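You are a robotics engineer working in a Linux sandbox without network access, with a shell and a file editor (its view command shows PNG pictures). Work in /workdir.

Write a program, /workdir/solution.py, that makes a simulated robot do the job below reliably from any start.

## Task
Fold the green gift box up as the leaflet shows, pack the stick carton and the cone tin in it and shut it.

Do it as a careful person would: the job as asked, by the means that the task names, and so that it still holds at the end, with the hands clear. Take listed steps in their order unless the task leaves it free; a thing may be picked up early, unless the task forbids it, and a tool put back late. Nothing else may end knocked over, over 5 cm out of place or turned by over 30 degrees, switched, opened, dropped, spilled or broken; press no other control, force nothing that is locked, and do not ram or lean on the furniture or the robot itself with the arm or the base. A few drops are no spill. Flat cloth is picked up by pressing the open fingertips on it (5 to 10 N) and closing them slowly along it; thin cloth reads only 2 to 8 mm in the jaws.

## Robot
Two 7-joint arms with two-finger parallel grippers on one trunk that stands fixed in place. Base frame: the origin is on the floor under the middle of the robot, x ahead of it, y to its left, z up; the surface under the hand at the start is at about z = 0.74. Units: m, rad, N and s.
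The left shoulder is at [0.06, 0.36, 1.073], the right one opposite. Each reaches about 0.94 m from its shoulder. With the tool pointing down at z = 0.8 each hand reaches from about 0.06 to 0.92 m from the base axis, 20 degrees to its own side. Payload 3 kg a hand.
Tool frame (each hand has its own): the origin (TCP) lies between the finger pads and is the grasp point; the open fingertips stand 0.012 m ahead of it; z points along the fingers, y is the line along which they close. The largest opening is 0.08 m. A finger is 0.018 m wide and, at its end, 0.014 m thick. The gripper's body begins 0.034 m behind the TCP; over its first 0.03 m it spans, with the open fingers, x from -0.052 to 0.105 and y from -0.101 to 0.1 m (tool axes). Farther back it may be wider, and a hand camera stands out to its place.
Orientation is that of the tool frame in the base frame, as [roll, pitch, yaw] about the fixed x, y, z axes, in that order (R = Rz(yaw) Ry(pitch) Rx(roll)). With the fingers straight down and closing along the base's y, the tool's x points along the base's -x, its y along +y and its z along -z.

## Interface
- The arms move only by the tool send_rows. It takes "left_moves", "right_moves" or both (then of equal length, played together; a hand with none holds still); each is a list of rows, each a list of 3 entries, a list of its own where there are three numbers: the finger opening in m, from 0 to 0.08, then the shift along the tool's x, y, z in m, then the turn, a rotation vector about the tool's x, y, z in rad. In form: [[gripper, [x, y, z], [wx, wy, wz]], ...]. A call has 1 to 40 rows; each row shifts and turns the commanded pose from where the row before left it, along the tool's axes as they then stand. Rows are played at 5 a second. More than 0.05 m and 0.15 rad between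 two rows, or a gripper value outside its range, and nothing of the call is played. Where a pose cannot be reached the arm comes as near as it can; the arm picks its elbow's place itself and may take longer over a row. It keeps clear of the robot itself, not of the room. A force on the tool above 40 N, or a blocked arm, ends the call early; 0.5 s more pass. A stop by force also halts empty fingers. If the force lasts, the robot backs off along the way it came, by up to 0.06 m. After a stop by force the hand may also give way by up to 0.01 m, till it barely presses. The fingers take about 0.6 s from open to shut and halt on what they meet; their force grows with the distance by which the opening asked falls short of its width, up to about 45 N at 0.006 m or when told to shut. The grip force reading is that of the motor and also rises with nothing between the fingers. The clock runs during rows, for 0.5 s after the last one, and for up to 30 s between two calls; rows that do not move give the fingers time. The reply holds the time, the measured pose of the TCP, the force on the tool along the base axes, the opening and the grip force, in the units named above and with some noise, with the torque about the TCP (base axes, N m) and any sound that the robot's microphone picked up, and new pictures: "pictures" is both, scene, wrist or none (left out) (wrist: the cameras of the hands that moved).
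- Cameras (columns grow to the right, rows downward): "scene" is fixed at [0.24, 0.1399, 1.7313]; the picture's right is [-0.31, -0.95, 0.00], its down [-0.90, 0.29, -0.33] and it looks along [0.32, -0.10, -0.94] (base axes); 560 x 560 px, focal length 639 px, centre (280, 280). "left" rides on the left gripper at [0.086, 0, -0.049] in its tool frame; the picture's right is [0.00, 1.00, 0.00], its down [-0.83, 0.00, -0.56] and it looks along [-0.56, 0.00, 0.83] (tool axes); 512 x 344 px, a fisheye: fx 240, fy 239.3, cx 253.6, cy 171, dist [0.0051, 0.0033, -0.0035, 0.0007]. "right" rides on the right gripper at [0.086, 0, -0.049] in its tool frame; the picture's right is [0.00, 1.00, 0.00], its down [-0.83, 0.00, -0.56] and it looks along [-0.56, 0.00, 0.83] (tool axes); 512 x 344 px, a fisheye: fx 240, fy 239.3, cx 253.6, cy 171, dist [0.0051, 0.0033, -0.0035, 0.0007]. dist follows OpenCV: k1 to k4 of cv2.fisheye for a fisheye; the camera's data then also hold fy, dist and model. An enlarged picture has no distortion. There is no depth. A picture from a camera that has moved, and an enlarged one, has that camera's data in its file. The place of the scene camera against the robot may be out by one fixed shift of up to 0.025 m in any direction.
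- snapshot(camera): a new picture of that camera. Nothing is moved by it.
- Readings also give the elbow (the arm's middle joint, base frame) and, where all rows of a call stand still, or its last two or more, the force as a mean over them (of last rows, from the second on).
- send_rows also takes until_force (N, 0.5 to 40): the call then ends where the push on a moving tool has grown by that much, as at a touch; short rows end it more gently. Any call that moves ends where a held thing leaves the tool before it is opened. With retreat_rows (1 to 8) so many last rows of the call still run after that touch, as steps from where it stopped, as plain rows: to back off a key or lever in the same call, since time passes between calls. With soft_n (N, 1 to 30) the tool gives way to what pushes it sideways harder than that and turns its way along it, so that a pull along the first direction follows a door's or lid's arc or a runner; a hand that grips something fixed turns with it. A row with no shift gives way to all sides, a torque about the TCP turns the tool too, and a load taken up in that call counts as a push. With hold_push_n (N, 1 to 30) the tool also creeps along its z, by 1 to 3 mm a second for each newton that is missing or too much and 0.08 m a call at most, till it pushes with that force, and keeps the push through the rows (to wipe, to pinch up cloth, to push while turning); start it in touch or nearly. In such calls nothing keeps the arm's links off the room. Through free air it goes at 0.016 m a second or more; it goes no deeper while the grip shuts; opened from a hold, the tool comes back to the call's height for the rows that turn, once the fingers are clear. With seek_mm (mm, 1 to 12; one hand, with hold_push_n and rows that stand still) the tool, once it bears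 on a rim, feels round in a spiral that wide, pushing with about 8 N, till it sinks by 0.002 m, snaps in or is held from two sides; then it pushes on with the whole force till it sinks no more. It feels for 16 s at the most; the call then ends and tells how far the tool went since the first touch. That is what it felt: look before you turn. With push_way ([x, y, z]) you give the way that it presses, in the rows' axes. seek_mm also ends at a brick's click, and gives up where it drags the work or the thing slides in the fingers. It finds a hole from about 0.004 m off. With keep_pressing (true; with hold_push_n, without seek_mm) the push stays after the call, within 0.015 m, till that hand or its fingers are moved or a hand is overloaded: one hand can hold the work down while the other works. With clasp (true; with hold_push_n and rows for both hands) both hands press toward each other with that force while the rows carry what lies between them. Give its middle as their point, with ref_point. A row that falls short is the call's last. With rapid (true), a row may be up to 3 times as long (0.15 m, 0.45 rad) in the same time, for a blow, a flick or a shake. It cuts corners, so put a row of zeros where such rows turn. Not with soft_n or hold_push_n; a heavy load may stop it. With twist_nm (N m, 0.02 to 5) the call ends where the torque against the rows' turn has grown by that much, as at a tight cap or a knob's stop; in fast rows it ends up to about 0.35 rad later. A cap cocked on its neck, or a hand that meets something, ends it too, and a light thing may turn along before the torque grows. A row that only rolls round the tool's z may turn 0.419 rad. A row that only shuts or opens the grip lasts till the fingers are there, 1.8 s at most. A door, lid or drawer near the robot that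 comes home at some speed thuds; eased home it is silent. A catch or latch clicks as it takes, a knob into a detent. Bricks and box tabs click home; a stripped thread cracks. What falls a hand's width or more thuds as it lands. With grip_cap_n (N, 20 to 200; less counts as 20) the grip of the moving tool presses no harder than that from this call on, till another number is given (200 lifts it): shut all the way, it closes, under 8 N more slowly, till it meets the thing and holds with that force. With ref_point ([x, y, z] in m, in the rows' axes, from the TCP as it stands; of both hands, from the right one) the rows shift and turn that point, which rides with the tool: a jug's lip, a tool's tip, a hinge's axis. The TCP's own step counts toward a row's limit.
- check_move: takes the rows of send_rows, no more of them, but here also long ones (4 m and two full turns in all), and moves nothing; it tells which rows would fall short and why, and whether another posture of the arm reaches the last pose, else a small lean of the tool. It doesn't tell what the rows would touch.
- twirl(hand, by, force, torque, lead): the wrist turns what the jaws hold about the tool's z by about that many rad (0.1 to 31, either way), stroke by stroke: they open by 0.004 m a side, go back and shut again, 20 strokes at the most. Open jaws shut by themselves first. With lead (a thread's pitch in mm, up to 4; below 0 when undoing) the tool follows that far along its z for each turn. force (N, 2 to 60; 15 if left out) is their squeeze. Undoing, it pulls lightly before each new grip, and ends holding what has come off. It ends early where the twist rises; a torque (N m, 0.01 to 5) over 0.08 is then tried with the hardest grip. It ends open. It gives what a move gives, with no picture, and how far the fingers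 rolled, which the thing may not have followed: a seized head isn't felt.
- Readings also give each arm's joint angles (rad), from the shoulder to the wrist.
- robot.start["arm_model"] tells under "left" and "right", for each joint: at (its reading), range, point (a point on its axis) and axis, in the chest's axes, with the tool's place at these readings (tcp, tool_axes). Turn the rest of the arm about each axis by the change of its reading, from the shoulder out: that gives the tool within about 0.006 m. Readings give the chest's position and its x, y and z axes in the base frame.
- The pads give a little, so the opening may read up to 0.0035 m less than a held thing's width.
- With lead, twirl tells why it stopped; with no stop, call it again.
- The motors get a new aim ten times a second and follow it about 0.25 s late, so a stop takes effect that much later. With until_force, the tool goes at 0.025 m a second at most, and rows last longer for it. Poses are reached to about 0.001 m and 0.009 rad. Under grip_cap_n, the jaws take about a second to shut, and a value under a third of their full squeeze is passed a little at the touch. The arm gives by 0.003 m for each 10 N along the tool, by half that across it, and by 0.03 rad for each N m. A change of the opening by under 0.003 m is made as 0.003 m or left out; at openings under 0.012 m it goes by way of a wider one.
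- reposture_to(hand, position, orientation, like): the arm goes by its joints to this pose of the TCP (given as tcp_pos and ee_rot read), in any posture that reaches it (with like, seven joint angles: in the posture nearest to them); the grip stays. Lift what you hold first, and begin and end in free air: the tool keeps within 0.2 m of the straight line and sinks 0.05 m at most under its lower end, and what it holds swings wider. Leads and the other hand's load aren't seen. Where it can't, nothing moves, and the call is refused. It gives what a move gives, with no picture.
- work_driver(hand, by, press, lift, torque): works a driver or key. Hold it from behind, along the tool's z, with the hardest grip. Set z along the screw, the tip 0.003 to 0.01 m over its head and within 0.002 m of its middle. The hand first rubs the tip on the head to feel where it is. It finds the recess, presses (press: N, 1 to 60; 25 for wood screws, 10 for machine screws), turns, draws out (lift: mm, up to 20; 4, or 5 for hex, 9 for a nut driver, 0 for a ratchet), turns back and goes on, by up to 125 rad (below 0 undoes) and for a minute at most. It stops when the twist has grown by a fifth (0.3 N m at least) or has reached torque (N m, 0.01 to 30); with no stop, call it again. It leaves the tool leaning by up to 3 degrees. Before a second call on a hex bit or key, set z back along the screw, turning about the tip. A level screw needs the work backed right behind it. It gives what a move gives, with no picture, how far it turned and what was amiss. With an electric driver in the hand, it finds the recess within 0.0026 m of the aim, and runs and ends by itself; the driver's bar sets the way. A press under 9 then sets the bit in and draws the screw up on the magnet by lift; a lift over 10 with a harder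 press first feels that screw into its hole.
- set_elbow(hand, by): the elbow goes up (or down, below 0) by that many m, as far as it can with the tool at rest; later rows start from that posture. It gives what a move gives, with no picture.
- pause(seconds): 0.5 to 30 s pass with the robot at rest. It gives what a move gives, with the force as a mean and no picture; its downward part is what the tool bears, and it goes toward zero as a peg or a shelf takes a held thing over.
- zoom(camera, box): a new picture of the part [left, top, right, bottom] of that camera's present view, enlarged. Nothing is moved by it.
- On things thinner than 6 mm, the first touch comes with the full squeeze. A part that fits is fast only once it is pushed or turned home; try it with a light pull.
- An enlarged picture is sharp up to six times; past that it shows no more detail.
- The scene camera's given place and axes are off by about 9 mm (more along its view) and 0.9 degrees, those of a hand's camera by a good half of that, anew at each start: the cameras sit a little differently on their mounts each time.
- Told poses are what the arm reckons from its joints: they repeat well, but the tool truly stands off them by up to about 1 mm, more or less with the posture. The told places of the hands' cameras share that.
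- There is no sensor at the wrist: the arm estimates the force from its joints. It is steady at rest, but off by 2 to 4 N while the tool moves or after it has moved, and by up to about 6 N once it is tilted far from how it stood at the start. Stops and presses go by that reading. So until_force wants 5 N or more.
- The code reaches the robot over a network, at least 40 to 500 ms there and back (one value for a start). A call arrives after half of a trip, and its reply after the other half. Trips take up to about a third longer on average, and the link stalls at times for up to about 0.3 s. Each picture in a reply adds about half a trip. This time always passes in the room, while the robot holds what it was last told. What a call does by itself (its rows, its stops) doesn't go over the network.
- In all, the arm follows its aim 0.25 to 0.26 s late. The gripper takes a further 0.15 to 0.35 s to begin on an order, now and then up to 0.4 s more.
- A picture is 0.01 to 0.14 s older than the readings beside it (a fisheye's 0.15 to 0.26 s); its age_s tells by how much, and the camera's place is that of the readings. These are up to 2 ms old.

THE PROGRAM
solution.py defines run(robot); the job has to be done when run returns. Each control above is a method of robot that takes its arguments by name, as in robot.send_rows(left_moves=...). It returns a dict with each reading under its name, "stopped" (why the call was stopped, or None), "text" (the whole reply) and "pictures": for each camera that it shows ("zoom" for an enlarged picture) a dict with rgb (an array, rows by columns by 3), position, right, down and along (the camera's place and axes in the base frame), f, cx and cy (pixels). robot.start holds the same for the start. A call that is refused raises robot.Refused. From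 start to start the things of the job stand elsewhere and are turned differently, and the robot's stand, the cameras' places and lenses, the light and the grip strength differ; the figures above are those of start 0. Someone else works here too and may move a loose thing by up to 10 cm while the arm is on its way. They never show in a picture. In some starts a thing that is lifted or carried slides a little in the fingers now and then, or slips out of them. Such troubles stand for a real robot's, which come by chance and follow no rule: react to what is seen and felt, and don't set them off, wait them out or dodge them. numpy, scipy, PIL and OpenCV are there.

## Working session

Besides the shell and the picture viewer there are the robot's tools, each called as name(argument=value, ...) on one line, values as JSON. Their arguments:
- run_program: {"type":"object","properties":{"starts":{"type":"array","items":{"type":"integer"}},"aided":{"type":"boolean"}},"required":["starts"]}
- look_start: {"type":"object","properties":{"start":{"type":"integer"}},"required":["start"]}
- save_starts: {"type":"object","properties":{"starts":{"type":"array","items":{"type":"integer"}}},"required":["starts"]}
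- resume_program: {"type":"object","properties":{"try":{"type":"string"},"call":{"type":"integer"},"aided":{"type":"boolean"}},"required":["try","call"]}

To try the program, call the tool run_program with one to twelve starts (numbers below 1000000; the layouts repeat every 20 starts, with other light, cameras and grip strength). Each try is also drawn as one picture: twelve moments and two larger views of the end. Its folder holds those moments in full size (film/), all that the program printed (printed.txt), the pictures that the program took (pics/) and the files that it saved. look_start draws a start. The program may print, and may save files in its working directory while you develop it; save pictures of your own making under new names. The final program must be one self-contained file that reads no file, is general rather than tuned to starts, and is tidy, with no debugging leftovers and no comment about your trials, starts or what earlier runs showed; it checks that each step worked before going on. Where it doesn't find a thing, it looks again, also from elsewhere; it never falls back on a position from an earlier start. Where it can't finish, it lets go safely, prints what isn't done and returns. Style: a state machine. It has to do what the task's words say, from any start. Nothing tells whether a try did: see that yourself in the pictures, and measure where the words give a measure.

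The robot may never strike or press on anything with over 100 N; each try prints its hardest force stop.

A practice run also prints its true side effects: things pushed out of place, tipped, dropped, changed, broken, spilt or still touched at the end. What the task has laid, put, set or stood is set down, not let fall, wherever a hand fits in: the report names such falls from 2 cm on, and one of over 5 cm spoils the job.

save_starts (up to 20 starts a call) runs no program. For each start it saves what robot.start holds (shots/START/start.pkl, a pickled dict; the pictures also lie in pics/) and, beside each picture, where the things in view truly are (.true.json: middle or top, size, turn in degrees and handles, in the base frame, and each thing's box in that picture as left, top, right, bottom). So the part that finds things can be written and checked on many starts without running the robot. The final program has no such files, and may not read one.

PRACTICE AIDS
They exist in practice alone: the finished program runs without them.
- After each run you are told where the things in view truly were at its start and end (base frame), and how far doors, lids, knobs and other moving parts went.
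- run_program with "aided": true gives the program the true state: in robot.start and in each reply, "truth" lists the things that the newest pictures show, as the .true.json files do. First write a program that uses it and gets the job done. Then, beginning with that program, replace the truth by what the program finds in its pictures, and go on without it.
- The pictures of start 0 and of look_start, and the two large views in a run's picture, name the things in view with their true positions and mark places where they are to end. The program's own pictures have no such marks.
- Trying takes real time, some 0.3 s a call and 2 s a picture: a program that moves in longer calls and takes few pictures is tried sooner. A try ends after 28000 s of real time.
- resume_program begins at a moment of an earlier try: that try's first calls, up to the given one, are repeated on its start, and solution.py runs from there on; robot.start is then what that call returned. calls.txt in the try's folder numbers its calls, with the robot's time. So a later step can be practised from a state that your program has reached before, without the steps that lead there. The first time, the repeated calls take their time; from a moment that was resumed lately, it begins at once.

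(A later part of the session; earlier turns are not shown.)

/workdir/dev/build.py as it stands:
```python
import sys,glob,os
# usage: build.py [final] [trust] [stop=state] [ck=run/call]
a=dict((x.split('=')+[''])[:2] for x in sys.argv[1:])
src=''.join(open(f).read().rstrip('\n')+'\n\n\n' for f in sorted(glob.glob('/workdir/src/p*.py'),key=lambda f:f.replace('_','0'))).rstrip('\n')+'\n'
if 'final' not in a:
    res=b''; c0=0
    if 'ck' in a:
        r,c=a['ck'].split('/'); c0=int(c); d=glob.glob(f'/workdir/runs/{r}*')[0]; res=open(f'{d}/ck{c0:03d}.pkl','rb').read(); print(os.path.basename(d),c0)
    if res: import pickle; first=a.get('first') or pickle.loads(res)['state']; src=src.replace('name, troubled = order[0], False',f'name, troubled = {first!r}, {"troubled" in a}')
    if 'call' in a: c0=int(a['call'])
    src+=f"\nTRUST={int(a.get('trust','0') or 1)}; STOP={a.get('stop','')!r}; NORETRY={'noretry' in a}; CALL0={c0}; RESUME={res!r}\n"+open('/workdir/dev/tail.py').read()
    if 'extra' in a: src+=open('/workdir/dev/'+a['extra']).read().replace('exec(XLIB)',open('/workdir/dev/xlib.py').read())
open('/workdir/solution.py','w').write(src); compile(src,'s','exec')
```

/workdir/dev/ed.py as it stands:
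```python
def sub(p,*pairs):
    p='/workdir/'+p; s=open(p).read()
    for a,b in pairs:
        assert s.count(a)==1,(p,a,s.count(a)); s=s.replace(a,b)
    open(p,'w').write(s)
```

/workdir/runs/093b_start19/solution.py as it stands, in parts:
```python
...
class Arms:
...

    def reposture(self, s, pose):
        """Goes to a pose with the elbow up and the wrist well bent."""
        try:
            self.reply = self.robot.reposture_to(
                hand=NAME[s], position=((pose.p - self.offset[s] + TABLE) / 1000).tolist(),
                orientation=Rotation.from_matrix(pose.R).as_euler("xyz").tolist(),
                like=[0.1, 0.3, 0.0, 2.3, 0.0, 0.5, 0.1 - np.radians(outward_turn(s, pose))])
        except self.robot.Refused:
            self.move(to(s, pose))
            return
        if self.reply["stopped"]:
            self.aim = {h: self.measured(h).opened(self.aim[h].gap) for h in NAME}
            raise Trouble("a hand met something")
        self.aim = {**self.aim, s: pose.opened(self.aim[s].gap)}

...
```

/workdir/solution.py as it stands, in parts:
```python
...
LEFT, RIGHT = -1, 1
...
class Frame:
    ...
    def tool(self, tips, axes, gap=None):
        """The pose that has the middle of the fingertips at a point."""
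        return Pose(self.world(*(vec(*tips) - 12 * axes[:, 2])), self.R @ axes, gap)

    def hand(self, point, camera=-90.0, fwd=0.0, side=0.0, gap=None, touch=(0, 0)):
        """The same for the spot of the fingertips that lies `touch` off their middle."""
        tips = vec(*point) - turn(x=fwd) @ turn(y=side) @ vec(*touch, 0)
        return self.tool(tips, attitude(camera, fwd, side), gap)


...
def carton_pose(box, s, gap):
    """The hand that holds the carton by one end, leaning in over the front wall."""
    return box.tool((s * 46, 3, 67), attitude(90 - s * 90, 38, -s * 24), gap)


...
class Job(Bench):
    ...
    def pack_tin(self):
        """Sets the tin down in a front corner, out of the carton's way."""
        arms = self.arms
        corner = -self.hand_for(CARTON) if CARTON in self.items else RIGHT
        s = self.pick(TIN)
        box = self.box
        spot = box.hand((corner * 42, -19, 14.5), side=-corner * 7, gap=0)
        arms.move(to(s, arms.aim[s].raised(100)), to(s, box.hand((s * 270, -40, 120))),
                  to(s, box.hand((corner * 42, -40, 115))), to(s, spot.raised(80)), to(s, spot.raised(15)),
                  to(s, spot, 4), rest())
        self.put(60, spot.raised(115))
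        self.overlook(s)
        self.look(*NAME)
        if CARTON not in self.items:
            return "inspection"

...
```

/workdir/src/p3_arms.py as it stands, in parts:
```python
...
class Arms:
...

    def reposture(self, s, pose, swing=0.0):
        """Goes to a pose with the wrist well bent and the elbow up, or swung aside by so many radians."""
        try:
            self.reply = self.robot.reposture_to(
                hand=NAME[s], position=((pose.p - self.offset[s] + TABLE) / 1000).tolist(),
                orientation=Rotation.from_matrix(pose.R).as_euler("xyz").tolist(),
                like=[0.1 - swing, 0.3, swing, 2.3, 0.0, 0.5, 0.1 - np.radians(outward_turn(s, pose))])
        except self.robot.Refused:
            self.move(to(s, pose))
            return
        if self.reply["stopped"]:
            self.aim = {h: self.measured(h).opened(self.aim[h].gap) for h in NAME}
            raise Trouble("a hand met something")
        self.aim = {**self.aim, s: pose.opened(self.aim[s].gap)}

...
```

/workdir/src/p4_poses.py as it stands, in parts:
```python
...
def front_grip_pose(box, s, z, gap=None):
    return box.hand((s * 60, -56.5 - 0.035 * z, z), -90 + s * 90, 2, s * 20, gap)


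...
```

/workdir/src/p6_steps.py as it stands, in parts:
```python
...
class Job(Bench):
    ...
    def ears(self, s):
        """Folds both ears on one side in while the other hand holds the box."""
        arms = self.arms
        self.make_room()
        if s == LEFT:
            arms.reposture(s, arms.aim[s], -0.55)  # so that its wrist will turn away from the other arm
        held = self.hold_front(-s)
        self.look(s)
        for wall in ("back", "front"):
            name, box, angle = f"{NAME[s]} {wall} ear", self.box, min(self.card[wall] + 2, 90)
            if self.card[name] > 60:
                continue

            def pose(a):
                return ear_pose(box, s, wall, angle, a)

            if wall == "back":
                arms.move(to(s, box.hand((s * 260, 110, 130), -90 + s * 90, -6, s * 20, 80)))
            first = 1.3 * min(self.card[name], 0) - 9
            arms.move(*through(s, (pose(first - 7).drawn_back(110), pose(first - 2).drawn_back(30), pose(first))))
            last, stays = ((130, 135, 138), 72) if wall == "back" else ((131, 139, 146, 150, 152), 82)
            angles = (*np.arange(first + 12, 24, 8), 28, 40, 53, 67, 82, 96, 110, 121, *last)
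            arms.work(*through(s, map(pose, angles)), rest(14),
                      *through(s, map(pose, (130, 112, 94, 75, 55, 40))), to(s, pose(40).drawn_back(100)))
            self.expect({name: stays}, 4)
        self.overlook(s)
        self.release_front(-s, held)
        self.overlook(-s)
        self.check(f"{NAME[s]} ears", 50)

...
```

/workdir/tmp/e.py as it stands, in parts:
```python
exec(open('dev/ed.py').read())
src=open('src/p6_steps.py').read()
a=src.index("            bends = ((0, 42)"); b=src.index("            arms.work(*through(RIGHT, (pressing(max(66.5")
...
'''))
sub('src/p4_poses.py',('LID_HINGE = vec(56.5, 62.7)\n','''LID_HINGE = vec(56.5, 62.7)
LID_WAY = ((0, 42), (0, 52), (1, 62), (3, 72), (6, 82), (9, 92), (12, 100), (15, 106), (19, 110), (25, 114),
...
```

```bash
cd /workdir && cp -r src tmp/src_111 && python3 - <<'E'
exec(open('dev/ed.py').read())
sub('src/p6_steps.py',("""        if s == LEFT:
            arms.reposture(s, arms.aim[s], -0.55)  # so that its wrist will turn away from the other arm
""",""))
sub('src/p3_arms.py',("def reposture(self, s, pose, swing=0.0):","def reposture(self, s, pose):"),
("wrist well bent and the elbow up, or swung aside by so many radians.","wrist well bent and the elbow up."),
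("like=[0.1 - swing, 0.3, swing, 2.3","like=[0.1, 0.3, 0.0, 2.3"))
sub('src/p4_poses.py',("box.hand((s * 60, -56.5 - 0.035 * z, z)","box.hand((s * 74, -56.5 - 0.035 * z, z)"))
E
python3 dev/build.py trust ck=111_start45/110 "stop=left side" && tail -5 solution.py | cut -c1-200
```

```text
111_start45 110
def run(robot):
    try: _run(robot)
    except Stop: pass
    except Exception: print(traceback.format_exc()[-900:])
    print('END')
```

resume_program(try="runs/111_start45", call=110, aided=true)

```text
start 45: the program ran to its end; ended at 281 s after 18 calls; force stops 0; side effects: none; picture: runs/112_start45/film.png
truly, at the start (base frame, m): green gift box middle [0.585, 0.051, 0.741], turned -142.0 degrees; stick carton middle [0.651, 0.311, 0.749], turned 130.0 degrees; green gift box inside top [0.588, 0.048, 0.743], turned -142.0 degrees; cone tin middle [0.581, -0.338, 0.749], turned -66.0 degrees; green gift box left front ear middle [0.636, 0.198, 0.741], turned to -0.0 degrees (shut 90.0, open 0.0); green gift box left outer wall middle [0.696, 0.135, 0.741], turned to -0.0 degrees (shut 90.0, open 0.0); green gift box left wall top middle [0.722, 0.156, 0.741], turned to 0.0 degrees (shut 90.0, open 0.0); green gift box left inner wall middle [0.749, 0.176, 0.741], turned to 0.0 degrees (shut 90.0, open 0.0); green gift box front wall middle [0.532, 0.12, 0.741], turned to 0.0 degrees (shut 90.0, open 0.0); green gift box right lid wing middle [0.596, -0.159, 0.741], turned to 0.0 degrees (shut 90.0, open 0.0); green gift box left back ear middle [0.74, 0.062, 0.741], turned to 0.0 degrees (shut 90.0, open 0.0); green gift box right back ear middle [0.534, -0.096, 0.741], turned to 0.0 degrees (shut 90.0, open 0.0); green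 gift box right wall top middle [0.448, -0.055, 0.741], turned to 0.0 degrees (shut 90.0, open 0.0); green gift box right outer wall middle [0.475, -0.034, 0.741], turned to -0.0 degrees (shut 90.0, open 0.0); green gift box right inner wall middle [0.422, -0.075, 0.741], turned to 0.0 degrees (shut 90.0, open 0.0); green gift box back wall middle [0.638, -0.018, 0.741], turned to -0.0 degrees (shut 90.0, open 0.0)
truly, at the end (base frame, m): green gift box middle [0.48, 0.06, 0.741], turned -89.0 degrees; stick carton middle [0.649, 0.351, 0.749], turned 90.0 degrees; green gift box inside top [0.484, 0.06, 0.743], turned -89.0 degrees; cone tin middle [0.581, -0.338, 0.749], turned -66.0 degrees; green gift box right lid wing middle [0.566, -0.059, 0.855], turned to 0.1 degrees (shut 90.0, open 0.0); green gift box left lid wing middle [0.564, 0.18, 0.855], turned to 0.0 degrees (shut 90.0, open 0.0); green gift box right inner wall middle [0.482, -0.146, 0.742], turned to -0.0 degrees (shut 90.0, open 0.0); green gift box left inner wall middle [0.478, 0.266, 0.742], turned to 0.2 degrees (shut 90.0, open 0.0); green gift box right wall top middle [0.482, -0.113, 0.742], turned to 0.0 degrees (shut 90.0, open 0.0); green gift box left wall top middle [0.478, 0.233, 0.742], turned to -0.3 degrees (shut 90.0, open 0.0); green gift box right back ear middle [0.522, -0.053, 0.776], turned to 70.2 degrees (shut 90.0, open 0.0); green gift box left back ear middle [0.52, 0.174, 0.776], turned to 70.6 degrees (shut 90.0, open 0.0); green gift box left front ear middle [0.446, 0.168, 0.771], turned to 82.2 degrees (shut 90.0, open 0.0); green gift box right front ear middle [0.449, -0.048, 0.771], turned to 82.8 degrees (shut 90.0, open 0.0); green gift box right outer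 wall middle [0.482, -0.079, 0.742], turned to 0.3 degrees (shut 90.0, open 0.0); green gift box left outer wall middle [0.478, 0.199, 0.742], turned to 0.3 degrees (shut 90.0, open 0.0)
truly, parts that move: green gift box left front ear turns from 90 (shut) to 0 (open) degrees: -0 at the start, -58.7 to 82.3 on the way, 82.2 at the end; green gift box left outer wall turns from 90 (shut) to 0 (open) degrees: -0 at the start, -0 to 3.2 on the way, 0.3 at the end; green gift box left wall top turns from 90 (shut) to 0 (open) degrees: 0 at the start, -0.5 to 0 on the way, -0.3 at the end; green gift box left inner wall turns from 90 (shut) to 0 (open) degrees: 0 at the start, -0.1 to 0.5 on the way, 0.2 at the end; green gift box front wall turns from 90 (shut) to 0 (open) degrees: 0 at the start, -0.8 to 154.9 on the way, 88.2 at the end; green gift box right lid wing turns from 90 (shut) to 0 (open) degrees: 0 at the start, 0 to 0.1 on the way, 0.1 at the end; green gift box left back ear turns from 90 (shut) to 0 (open) degrees: 0 at the start, -21.4 to 70.6 on the way, 70.6 at the end; green gift box right back ear turns from 90 (shut) to 0 (open) degrees: 0 at the start, -21.4 to 70.3 on the way, 70.2 at the end
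```

```bash
cd /workdir && cat runs/112*/log.txt | cut -c1-250; sed -e 's/e\[[^]]*\]//g' -e 's/F\[[^]]*\]//g' runs/112*/moves.txt | cut -c1-170; python3 dev/build.py trust ck=111_start59/116 "stop=left side"
```

```text
== left ears #110 240s
  look #112 240s ag 0.90 at [481.1  59.8 -89.4] cpu 0.2 err [-0.1  0.1] 0.6 
  look #116 247s ag 0.90 at [479.8  60.7 -88.7] cpu 0.1 err [-0.2  0.4] 0.6 
  look #128 281s ag 0.91 at [479.7  60.1 -88.8] cpu 1.7 err [-0.1 -0.3] 0.7 lfe=82/82 lbe=71/70 rfe=83/79
END
#113 244s hold_front:1101 l [468. 312. 222.]   w79.7 j[-0.1 -0.2  0.1  2.6  0.4  0.7 -1.3] r [424. -19.  40.]   w40.0 j[ 0.4  0.5  0.4  2.4  1.1  0.1 -1.9]
#114 245s pinch:1094 l [468. 312. 222.]   w79.7 j[-0.1 -0.2  0.1  2.6  0.4  0.8 -1.3] r [424. -19.  40.]   w2.6 j[ 0.4  0.5  0.4  2.4  1.1  0.1 -1.9]
#115 247s hold_front:1109 l [468. 312. 222.]   w79.7 j[-0.1 -0.2  0.1  2.6  0.4  0.8 -1.3] r [424. -19.  36.]   w2.6 j[ 0.4  0.5  0.4  2.4  1.1  0.1 -1.9]
#117 248s ears:1535 l [585. 327. 141.]   w79.7 j[-0.1  0.3  0.1  2.2  0.5  0.8 -1.9] r [424. -19.  36.]   w2.6 j[ 0.4  0.5  0.4  2.4  1.1  0.1 -1.9]
#118 250s ears:1537 l [517. 220.  45.]   w79.7 j[-0.1  0.5  0.3  2.3  0.8  0.6 -2.3] r [424. -19.  36.]   w2.6 j[ 0.4  0.5  0.4  2.4  1.1  0.1 -1.9]
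#120 261s ears:1540 l [489. 254. 137.]   w79.7 j[-0.1  0.1  0.2  2.5  0.9  0.8 -1.8] r [424. -19.  36.]   w2.6 j[ 0.4  0.5  0.4  2.4  1.1  0.1 -1.9]
#121 264s ears:1537 l [380. 175.  43.]   w0.0 j[ 0.1  0.3  0.5  2.6  1.7 -0.  -1.4] r [424. -19.  36.]   w2.6 j[ 0.4  0.5  0.4  2.4  1.1  0.1 -1.9]
#123 275s ears:1540 l [423. 239. 135.]   w0.0 j[-0.  -0.1  0.3  2.8  1.   0.4 -0.8] r [424. -19.  36.]   w2.6 j[ 0.4  0.5  0.4  2.4  1.1  0.1 -1.9]
#124 276s overlook:1041 l [464. 313. 222.]   w79.4 j[-0.1 -0.3  0.2  2.7  0.4  0.8 -1.3] r [424. -19.  36.]   w2.6 j[ 0.4  0.5  0.4  2.4  1.1  0.1 -1.9]
#125 280s release_front:1113 l [464. 313. 222.]   w79.4 j[-0.1 -0.3  0.2  2.7  0.4  0.7 -1.3] r [ 421. -129.  151.]   w39.7 j[ 0.4 -0.   0.2  2.7  0.9  0.4 -1.8]
#126 281s overlook:1041 l [464. 313. 222.]   w79.4 j[-0.1 -0.3  0.2  2.7  0.4  0.7 -1.3] r [ 476. -192.  222.]   w79.7 j[ 0.2 -0.2  0.1  2.6  0.3  0.7 -1.1]
111_start59 116
```

resume_program(try="runs/111_start59", call=116, aided=false)

```text
start 59: the program ran to its end; ended at 302 s after 19 calls; force stops 0; side effects: none; picture: runs/113_start59/film.png
truly, at the start (base frame, m): green gift box middle [0.4, -0.112, 0.741], turned -92.0 degrees; stick carton middle [0.492, 0.246, 0.749], turned 118.0 degrees; green gift box inside top [0.404, -0.112, 0.743], turned -92.0 degrees; cone tin middle [0.5, -0.445, 0.749], turned -162.0 degrees; green gift box right inner wall middle [0.394, -0.318, 0.741], turned to 0.0 degrees (shut 90.0, open 0.0); green gift box right back ear middle [0.482, -0.244, 0.741], turned to 0.0 degrees (shut 90.0, open 0.0); green gift box right wall top middle [0.395, -0.285, 0.741], turned to 0.0 degrees (shut 90.0, open 0.0); green gift box right outer wall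 middle [0.396, -0.251, 0.741], turned to -0.0 degrees (shut 90.0, open 0.0); green gift box right lid wing middle [0.57, -0.236, 0.741], turned to 0.0 degrees (shut 90.0, open 0.0); green gift box left lid wing middle [0.576, 0.003, 0.741], turned to 0.0 degrees (shut 90.0, open 0.0); green gift box right front ear middle [0.311, -0.239, 0.741], turned to -0.0 degrees (shut 90.0, open 0.0); green gift box left back ear middle [0.489, 0.016, 0.741], turned to 0.0 degrees (shut 90.0, open 0.0); green gift box back wall middle [0.487, -0.114, 0.741], turned to -0.0 degrees (shut 90.0, open 0.0); green gift box lid middle [0.572, -0.116, 0.741], turned to -0.0 degrees (shut 90.0, open 0.0); green gift box tuck flap middle [0.654, -0.119, 0.741], turned to -0.0 degrees (shut 90.0, open 0.0); green gift box left inner wall middle [0.405, 0.094, 0.741], turned to 0.0 degrees (shut 90.0, open 0.0)
truly, at the end (base frame, m): green gift box middle [0.474, 0.061, 0.741], turned -90.0 degrees; stick carton middle [0.61, 0.35, 0.749], turned 90.0 degrees; green gift box inside top [0.478, 0.061, 0.743], turned -90.0 degrees; cone tin middle [0.5, -0.445, 0.749], turned -162.0 degrees; green gift box right lid wing middle [0.559, -0.058, 0.855], turned to 0.1 degrees (shut 90.0, open 0.0); green gift box left lid wing middle [0.557, 0.181, 0.855], turned to 0.1 degrees (shut 90.0, open 0.0); green gift box left inner wall middle [0.472, 0.267, 0.742], turned to 0.3 degrees (shut 90.0, open 0.0); green gift box right inner wall middle [0.475, -0.145, 0.742], turned to -0.1 degrees (shut 90.0, open 0.0); green gift box left wall top middle [0.473, 0.234, 0.742], turned to -0.4 degrees (shut 90.0, open 0.0); green gift box right wall top middle [0.475, -0.112, 0.742], turned to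 -0.1 degrees (shut 90.0, open 0.0); green gift box left back ear middle [0.513, 0.174, 0.776], turned to 72.4 degrees (shut 90.0, open 0.0); green gift box right back ear middle [0.515, -0.051, 0.776], turned to 73.1 degrees (shut 90.0, open 0.0); green gift box left front ear middle [0.44, 0.169, 0.771], turned to 82.8 degrees (shut 90.0, open 0.0); green gift box right front ear middle [0.442, -0.047, 0.771], turned to 84.3 degrees (shut 90.0, open 0.0); green gift box left outer wall middle [0.473, 0.2, 0.742], turned to 0.1 degrees (shut 90.0, open 0.0); green gift box right outer wall middle [0.475, -0.078, 0.742], turned to 0.2 degrees (shut 90.0, open 0.0)
truly, parts that move: green gift box right inner wall turns from 90 (shut) to 0 (open) degrees: 0 at the start, -0.3 to 0 on the way, -0.1 at the end; green gift box right back ear turns from 90 (shut) to 0 (open) degrees: 0 at the start, -21.2 to 73.2 on the way, 73.1 at the end; green gift box right wall top turns from 90 (shut) to 0 (open) degrees: 0 at the start, -0.3 to 0 on the way, -0.1 at the end; green gift box right outer wall turns from 90 (shut) to 0 (open) degrees: -0 at the start, -0 to 2.8 on the way, 0.2 at the end; green gift box right lid wing turns from 90 (shut) to 0 (open) degrees: 0 at the start, 0 to 0.1 on the way, 0.1 at the end; green gift box left lid wing turns from 90 (shut) to 0 (open) degrees: 0 at the start, 0 to 0.5 on the way, 0.1 at the end; green gift box right front ear turns from 90 (shut) to 0 (open) degrees: -0 at the start, -63.9 to 84.5 on the way, 84.3 at the end; green gift box left back ear turns from 90 (shut) to 0 (open) degrees: 0 at the start, -21.2 to 72.4 on the way, 72.4 at the end
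```

```bash
cd /workdir; grep -v "head pan" runs/113*/log.txt | cut -c1-250; sed -e 's/e\[[^]]*\]//g' -e 's/F\[[^]]*\]//g' runs/113*/moves.txt | cut -c1-170 | grep ears; echo; awk '{k=$1; gsub("#","",k); if (k+0>=159 && k+0<=190) print}' runs/111_start46/moves.txt | sed -e 's/j\[[^]]*\]//g' | cut -c1-200; grep -n "NOTE\|look" runs/111_start46/log.txt | sed -n '/#159/,/#213/p' | cut -c1-250
```

```text
== left ears #116 257s
  look #118 257s ag 0.89 at [474.5  60.7 -89.9] cpu 0.2 
  look #122 265s ag 0.89 at [475.3  60.9 -89.1] cpu 0.1 
  look #135 302s ag 0.94 at [474.2  61.5 -89.4] cpu 1.9 lfe=nan/82 lbe=nan/77
END
#123 267s ears:1535 l [582. 327. 141.]   w79.7 j[ 0.4  0.3 -0.5  2.2  0.7  0.9 -2. ] r [417. -18.  36.]   w2.7 j[ 0.5  0.5  0.4  2.4  1.1  0.1 -1.9]
#124 269s ears:1537 l [514. 220.  45.]   w79.7 j[ 0.4  0.5 -0.2  2.3  1.   0.8 -2.5] r [417. -18.  36.]   w2.7 j[ 0.5  0.5  0.4  2.4  1.1  0.1 -1.9]
#126 279s ears:1540 l [486. 254. 137.]   w79.7 j[ 0.4  0.1 -0.3  2.5  1.   0.8 -1.9] r [417. -18.  36.]   w2.7 j[ 0.5  0.5  0.4  2.4  1.1  0.1 -1.9]
#127 283s ears:1537 l [376. 173.  43.]   w0.0 j[-0.4  0.5  1.   2.8  1.1 -0.2 -0.8] r [417. -18.  36.]   w2.7 j[ 0.5  0.5  0.4  2.4  1.1  0.1 -1.9]
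#129 293s ears:1540 l [420. 240. 135.]   w0.0 j[-0.6 -0.2  1.   2.8  1.1  0.5 -0.9] r [417. -18.  36.]   w2.7 j[ 0.5  0.5  0.4  2.4  1.1  0.1 -1.9]

#162 326s hold_tuck:1120 l [469. 312. 222.] e[0.5 0.1 0.1] F[-1.  1. -1.] w80.0  r [593.   9. 209.] e[ 0.3 -0.5 -1.1] F[0. 0. 0.] w79.6 
#163 329s pinch:1094 l [469. 312. 222.] e[0.5 0.3 0.1] F[-0.  1. -1.] w80.0  r [593.   9. 209.] e[ 0.2 -0.2 -0.9] F[0. 1. 0.] w2.7 
#164 331s hold_tuck:1123 l [469. 312. 222.] e[0.3 0.2 0.1] F[-0.  1. -1.] w80.0  r [539.   9. 213.] e[ 0.9 -0.1  2.8] F[ 1. -1.  5.] w2.9 
#166 333s fold_side:1565 l [479. 333. 108.] e[ 0.7  0.1 -0.1] F[ 0.  1. -0.] w0.0  r [539.   9. 213.] e[ 1.2 -0.1  2.7] F[-1. -0.  6.] w2.7 
#167 338s lift_side:1557 l [479. 277.  27.] e[ 0.4 -0.1  0.5] F[ 0.  2. -2.] w0.0  r [539.   9. 213.] e[ 1.3 -1.7  4.2] F[-1. -4.  8.] w2.9 
#169 348s fold_side:1570 l [472. 217.  96.] e[ 0.4 -0.2  0.5] F[1. 1. 0.] w64.0  r [539.   9. 213.] e[ 0.7 -0.7  2.7] F[-1.  0.  6.] w2.7 
#170 352s fold_side:1572 l [472. 164.  36.] e[ 0.3 -0.5  0.2] F[-1. -2.  1.] w64.6  r [539.   9. 213.] e[ 0.9 -0.3  2.7] F[-1.  1.  6.] w2.7 
#171 355s lock_side:1600 l [472. 163.  36.] e[ 0.6 -0.5  2. ] F[-0. -3.  2.] w18.1  r [539.   9. 213.] e[0.9 0.2 2.7] F[-1.  3.  6.] w2.7 
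#172 359s squeeze:1592 l [472. 163.  40.] e[0.3 0.1 0.4] F[-1. -0.  0.] w15.3  r [539.   9. 213.] e[ 1.  -0.1  2.6] F[-1.  2.  6.] w2.7 
#173 362s squeeze:1592 l [472. 163.  40.] e[0.  0.5 0.5] F[-2.  2.  4.] w12.9  r [539.   9. 213.] e[ 1.  -0.2  2.6] F[-0.  2.  6.] w2.7 
#174 365s squeeze:1592 l [472. 163.  40.] e[0.2 1.  1.2] F[0. 2. 2.] w9.2  r [539.   9. 213.] e[ 1.1 -1.   2.6] F[-0. -1.  6.] w2.9 
#175 368s press:1595 l [472. 164.  26.] e[ 0.6 -0.8  5.5] F[-1.  2. 15.] w15.1  r [539.   9. 213.] e[0.6 0.1 2.4] F[-0.  1.  6.] w2.7 
#176 371s press_pinched:1598 l [472. 164.  24.] e[ 0.8 -0.5  7.5] F[-6.  3. 21.] w13.9  r [539.   9. 213.] e[0.4 0.1 2.4] F[-0.  1.  6.] w2.7 
#177 374s press_pinched:1598 l [472. 164.  24.] e[ 0.8 -0.   7.3] F[-2.  5. 21.] w12.9  r [539.   9. 213.] e[ 0.4 -0.   2.4] F[-1.  1.  5.] w2.7 
#178 377s squeeze:1592 l [472. 163.  40.] e[ 0.   1.3 -0.1] F[ 1.  2. -1.] w9.2  r [539.   9. 213.] e[ 0.9 -0.8  2.4] F[-1. -1.  6.] w2.9 
#179 380s press:1595 l [472. 164.  26.] e[ 1.1 -1.1  5.2] F[-3.  2. 14.] w14.9  r [539.   9. 213.] e[ 0.5 -0.3  2.4] F[-1.  1.  5.] w2.9 
#180 383s press_pinched:1598 l [472. 164.  24.] e[ 1.2 -1.   7.2] F[-3.  1. 16.] w14.7  r [539.   9. 213.] e[ 0.5 -0.3  2.4] F[-1.  1.  5.] w2.9 
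#181 386s press_pinched:1598 l [472. 164.  24.] e[ 1.3 -0.8  7.2] F[-4.  2. 16.] w14.3  r [539.   9. 213.] e[ 0.5 -0.3  2.4] F[-1.  1.  5.] w2.9 
#182 388s lock_side:1614 l [472. 164. 142.] e[ 0.1 -0.5 -0.5] F[ 0.  0. -1.] w50.3  r [539.   9. 213.] e[ 0.8 -0.3  2.4] F[-1. -0.  5.] w2.9 
#183 390s overlook:1041 l [469. 313. 222.] e[-0.2  0.3 -0.2] F[0. 1. 0.] w80.0  r [539.   9. 213.] e[ 0.7 -0.3  2.4] F[-1. -0.  6.] w2.9 
#185 395s release_tuck:1130 l [469. 313. 222.] e[ 0.7  0.6 -0.1] F[ 0.  0. -1.] w80.0  r [ 493. -142.  282.] e[ 0.1 -0.1 -0.8] F[-1.  2.  0.] w80.0 
#186 396s overlook:1041 l [469. 313. 222.] e[0.4 0.3 0.2] F[ 0.  0. -0.] w80.0  r [ 473. -192.  222.] e[-0.1 -0.7 -0.5] F[-1.  2.  0.] w80.0 
#190 398s overlook:1041 l [469. 313. 222.] e[0.5 0.2 0.1] F[ 0.  0. -0.] w80.0  r [ 473. -192.  222.] e[-0.  -0.5 -0.5] F[-0.  1. -0.] w80.0 
32:  look #159 321s ag 0.93 at [481.9  60.1 -89.6] cpu 1.7 lfe=nan/82 lbe=nan/78
34:  look #161 321s ag 0.93 at [481.8  60.2 -89.6] cpu 0.2 
35:  look #165 331s ag 0.95 at [480.9  60.1 -89.6] cpu 0.1 
39:  look #193 398s ag 0.91 at [479.4  58.6 -89.7] cpu 1.0 lo=nan/71
41:  look #196 400s ag 0.92 at [479.4  58.3 -89.7] cpu 0.3 
42:  look #200 408s ag 0.87 at [478.4  57.3 -89.7] cpu 0.1 
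43:  NOTE #204 425s send_rows heard: click, click
44:  look #212 439s ag 0.96 at [477.3  58.8 -89.5] cpu 0.2 
46:  look #214 439s ag 0.96 at [477.2  58.7 -89.5] cpu 0.2 
47:  look #218 447s ag 0.96 at [477.7  59.5 -89.5] cpu 0.1 
48:  NOTE #229 487s send_rows heard: click, click
49:  look #237 500s ag 0.96 at [479.6  59.5 -89.5] cpu 0.2 
51:  look #248 518s ag 0.97 at [479.7  59.6 -89.6] cpu 0.2 
53:  look #259 539s ag 0.95 at [481.   59.1 -88.8] cpu 0.3 
58:  look #267 552s ag 0.95 at [482.2  61.3 -88.9] cpu 0.2 
59:  look #276 574s ag 0.97 at [481.1  59.3 -88.7] cpu 1.1 rw=nan/98
61:  look #280 583s ag 0.99 at [480.7  56.8 -88.3] cpu 0.2 
62:  look #290 606s ag 0.97 at [480.5  59.  -88.5] cpu 1.0 lw=nan/97
64:  look #303 646s ag 0.87 at [480.5  59.2 -88.3] cpu 0.6 tuck=nan/51
66:  look #316 682s ag 0.97 at [480.6  58.  -88.2] cpu 1.4 lid=nan/86
```

```bash
cd /workdir && python3 dev/build.py trust ck=111_start59/202 "stop=right wing" && python3 - <<'E'
s=open('solution.py').read()
for a,b in (("box.hand((corner * 42, -19, 14.5)","box.hand((corner * 42, -29, 14.5)"),("box.tool((s * 46, 3, 67)","box.tool((s * 33, 3, 67)")):
    assert s.count(a)==1; s=s.replace(a,b)
open('solution.py','w').write(s)
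E
python3 -m py_compile solution.py && echo ok
```

```text
111_start59 202
ok
```

resume_program(try="runs/111_start59", call=202, aided=true)

```text
start 59: the program ran to its end; ended at 573 s after 55 calls; force stops 0; side effects: stick carton was let fall 3 cm into its place; picture: runs/114_start59/film.png
truly, at the start (base frame, m): green gift box middle [0.4, -0.112, 0.741], turned -92.0 degrees; stick carton middle [0.492, 0.246, 0.749], turned 118.0 degrees; green gift box inside top [0.404, -0.112, 0.743], turned -92.0 degrees; cone tin middle [0.5, -0.445, 0.749], turned -162.0 degrees; green gift box right inner wall middle [0.394, -0.318, 0.741], turned to 0.0 degrees (shut 90.0, open 0.0); green gift box right back ear middle [0.482, -0.244, 0.741], turned to 0.0 degrees (shut 90.0, open 0.0); green gift box right wall top middle [0.395, -0.285, 0.741], turned to 0.0 degrees (shut 90.0, open 0.0); green gift box right outer wall middle [0.396, -0.251, 0.741], turned to -0.0 degrees (shut 90.0, open 0.0); green gift box right lid wing middle [0.57, -0.236, 0.741], turned to 0.0 degrees (shut 90.0, open 0.0); green gift box left lid wing middle [0.576, 0.003, 0.741], turned to 0.0 degrees (shut 90.0, open 0.0); green gift box right front ear middle [0.311, -0.239, 0.741], turned to -0.0 degrees (shut 90.0, open 0.0); green gift box left back ear middle [0.489, 0.016, 0.741], turned to 0.0 degrees (shut 90.0, open 0.0); green gift box back wall middle [0.487, -0.114, 0.741], turned to -0.0 degrees (shut 90.0, open 0.0); green gift box lid middle [0.572, -0.116, 0.741], turned to -0.0 degrees (shut 90.0, open 0.0); green gift box tuck flap middle [0.654, -0.119, 0.741], turned to -0.0 degrees (shut 90.0, open 0.0); green gift box left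 inner wall middle [0.405, 0.094, 0.741], turned to 0.0 degrees (shut 90.0, open 0.0)
truly, at the end (base frame, m): green gift box middle [0.475, 0.063, 0.741], turned -86.0 degrees; stick carton middle [0.496, 0.052, 0.752], turned 107.0 degrees; green gift box inside top [0.479, 0.063, 0.743], turned -86.0 degrees; cone tin middle [0.46, 0.02, 0.752], turned 157.0 degrees; green gift box left lid wing middle [0.525, 0.186, 0.858], turned to 0.1 degrees (shut 90.0, open 0.0); green gift box right lid wing middle [0.543, -0.052, 0.858], turned to 0.1 degrees (shut 90.0, open 0.0); green gift box left wall top middle [0.468, 0.168, 0.803], turned to 88.1 degrees (shut 90.0, open 0.0); green gift box right wall top middle [0.483, -0.042, 0.803], turned to 89.0 degrees (shut 90.0, open 0.0); green gift box left outer wall middle [0.467, 0.171, 0.772], turned to 89.5 degrees (shut 90.0, open 0.0); green gift box right outer wall middle [0.483, -0.045, 0.772], turned to 89.5 degrees (shut 90.0, open 0.0); green gift box left inner wall middle [0.468, 0.164, 0.773], turned to 91.2 degrees (shut 90.0, open 0.0); green gift box right inner wall middle [0.482, -0.038, 0.773], turned to 90.3 degrees (shut 90.0, open 0.0); green gift box tuck flap middle [0.537, 0.067, 0.939], turned to 0.2 degrees (shut 90.0, open 0.0); green gift box lid middle [0.534, 0.067, 0.857], turned to -1.3 degrees (shut 90.0, open 0.0); green gift box front wall middle [0.418, 0.059, 0.772], turned to 89.4 degrees (shut 90.0, open 0.0); green gift box back wall middle [0.532, 0.067, 0.772], turned to 89.4 degrees (shut 90.0, open 0.0)
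truly, parts that move: green gift box right inner wall turns from 90 (shut) to 0 (open) degrees: 0 at the start, -0.1 to 103 on the way, 90.3 at the end; green gift box right back ear turns from 90 (shut) to 0 (open) degrees: 0 at the start, 0 to 90 on the way, 89.5 at the end; green gift box right wall top turns from 90 (shut) to 0 (open) degrees: 0 at the start, -0.1 to 99.2 on the way, 89 at the end; green gift box right outer wall turns from 90 (shut) to 0 (open) degrees: -0 at the start, -0 to 90.4 on the way, 89.5 at the end; green gift box right lid wing turns from 90 (shut) to 0 (open) degrees: 0 at the start, 0 to 0.1 on the way, 0.1 at the end; green gift box left lid wing turns from 90 (shut) to 0 (open) degrees: 0 at the start, 0 to 0.1 on the way, 0.1 at the end; green gift box right front ear turns from 90 (shut) to 0 (open) degrees: -0 at the start, -0 to 90 on the way, 89.5 at the end; green gift box left back ear turns from 90 (shut) to 0 (open) degrees: 0 at the start, -8.4 to 89.8 on the way, 89.5 at the end
```

```bash
cd /workdir && grep -v "head pan" runs/114*/log.txt | cut -c1-250; sed -e 's/j\[[^]]*\]//g' runs/114*/moves.txt | cut -c1-200 | grep straighten
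```

```text
== tin #202 451s
  look #214 473s ag 0.96 at [467.4  59.6 -89.1] cpu 0.4 err [-0.9  0.4] 0.3 
== carton #214 473s
  look #225 494s ag 0.97 at [467.7  59.9 -88.8] cpu 0.4 err [-0.9  0.4] 0.4 
== inspection #225 494s
  packed cone tin [ 42.9 -30. ] 44 true (array([ 42.3, -30.6,  12. ]), 63)
== inspection #232 512s
  packed cone tin [ 42.6 -19.4] -46 true (array([ 42.6, -19.6,  12. ]), 63)
  packed stick carton [13.7 19.9] 12 true (array([13.3, 19. , 12. ]), 13)
== inspection #239 530s
  packed cone tin [ 42.6 -14.9] -46 true (array([ 41.7, -14.6,  12. ]), 64)
  packed stick carton [12.6 23.5] 13 true (array([12.4, 24. , 12. ]), 14)
== inspection #246 548s
  packed cone tin [ 40.6 -11.6] -46 true (array([ 40.7, -11.5,  12. ]), 65)
  packed stick carton [10.6 26.6] 15 true (array([10.5, 26.1, 12. ]), 15)
== inspection #253 565s
END
#230 505s straighten:1697 l [453. 312. 222.] e[-0.1  0.1 -0.4] F[-0.  1.  1.] w80.0  r [446.   8.  43.] e[0.  0.5 1. ] F[-0. -0.  0.] w0.0 
#231 510s straighten:1699 l [453. 312. 222.] e[ 0.1  0.4 -0.5] F[0. 0. 1.] w80.0  r [ 432. -141.  162.] e[ 0.1 -0.5  0.3] F[1. 2. 0.] w0.0 
#237 523s straighten:1697 l [453. 312. 222.] e[-0.4  0.2 -0.5] F[-1.  1.  0.] w80.0  r [498.   5.  46.] e[ 0.  -0.1 -0.1] F[2. 1. 0.] w0.0 
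#238 528s straighten:1699 l [453. 312. 222.] e[-0.1  0.3 -0.8] F[-1.  0. -0.] w80.0  r [ 432. -141.  162.] e[ 0.2 -1.1  0.1] F[ 1.  1. -0.] w0.0 
#244 541s straighten:1697 l [453. 312. 222.] e[-0.3  0.1 -0.4] F[-0.  1.  1.] w80.0  r [502.   6.  46.] e[-0.1  0.4 -0.3] F[1. 1. 1.] w0.0 
#245 545s straighten:1699 l [453. 312. 222.] e[-0.2  0.2 -0.4] F[ 0. -0.  1.] w80.0  r [ 432. -141.  162.] e[-0.5 -0.6 -0.5] F[ 1.  2. -0.] w0.0 
#251 558s straighten:1697 l [453. 312. 222.] e[-0.7  0.  -0. ] F[-1.  1.  1.] w80.0  r [506.   8.  46.] e[-0.1  0.1 -1.1] F[1. 0. 1.] w0.0 
#252 563s straighten:1699 l [453. 312. 222.] e[-0.5  0.2 -0.1] F[-0. -0.  2.] w80.0  r [ 432. -141.  162.] e[ 0.3 -0.9 -0.7] F[ 0.  3. -1.] w0.0 
```

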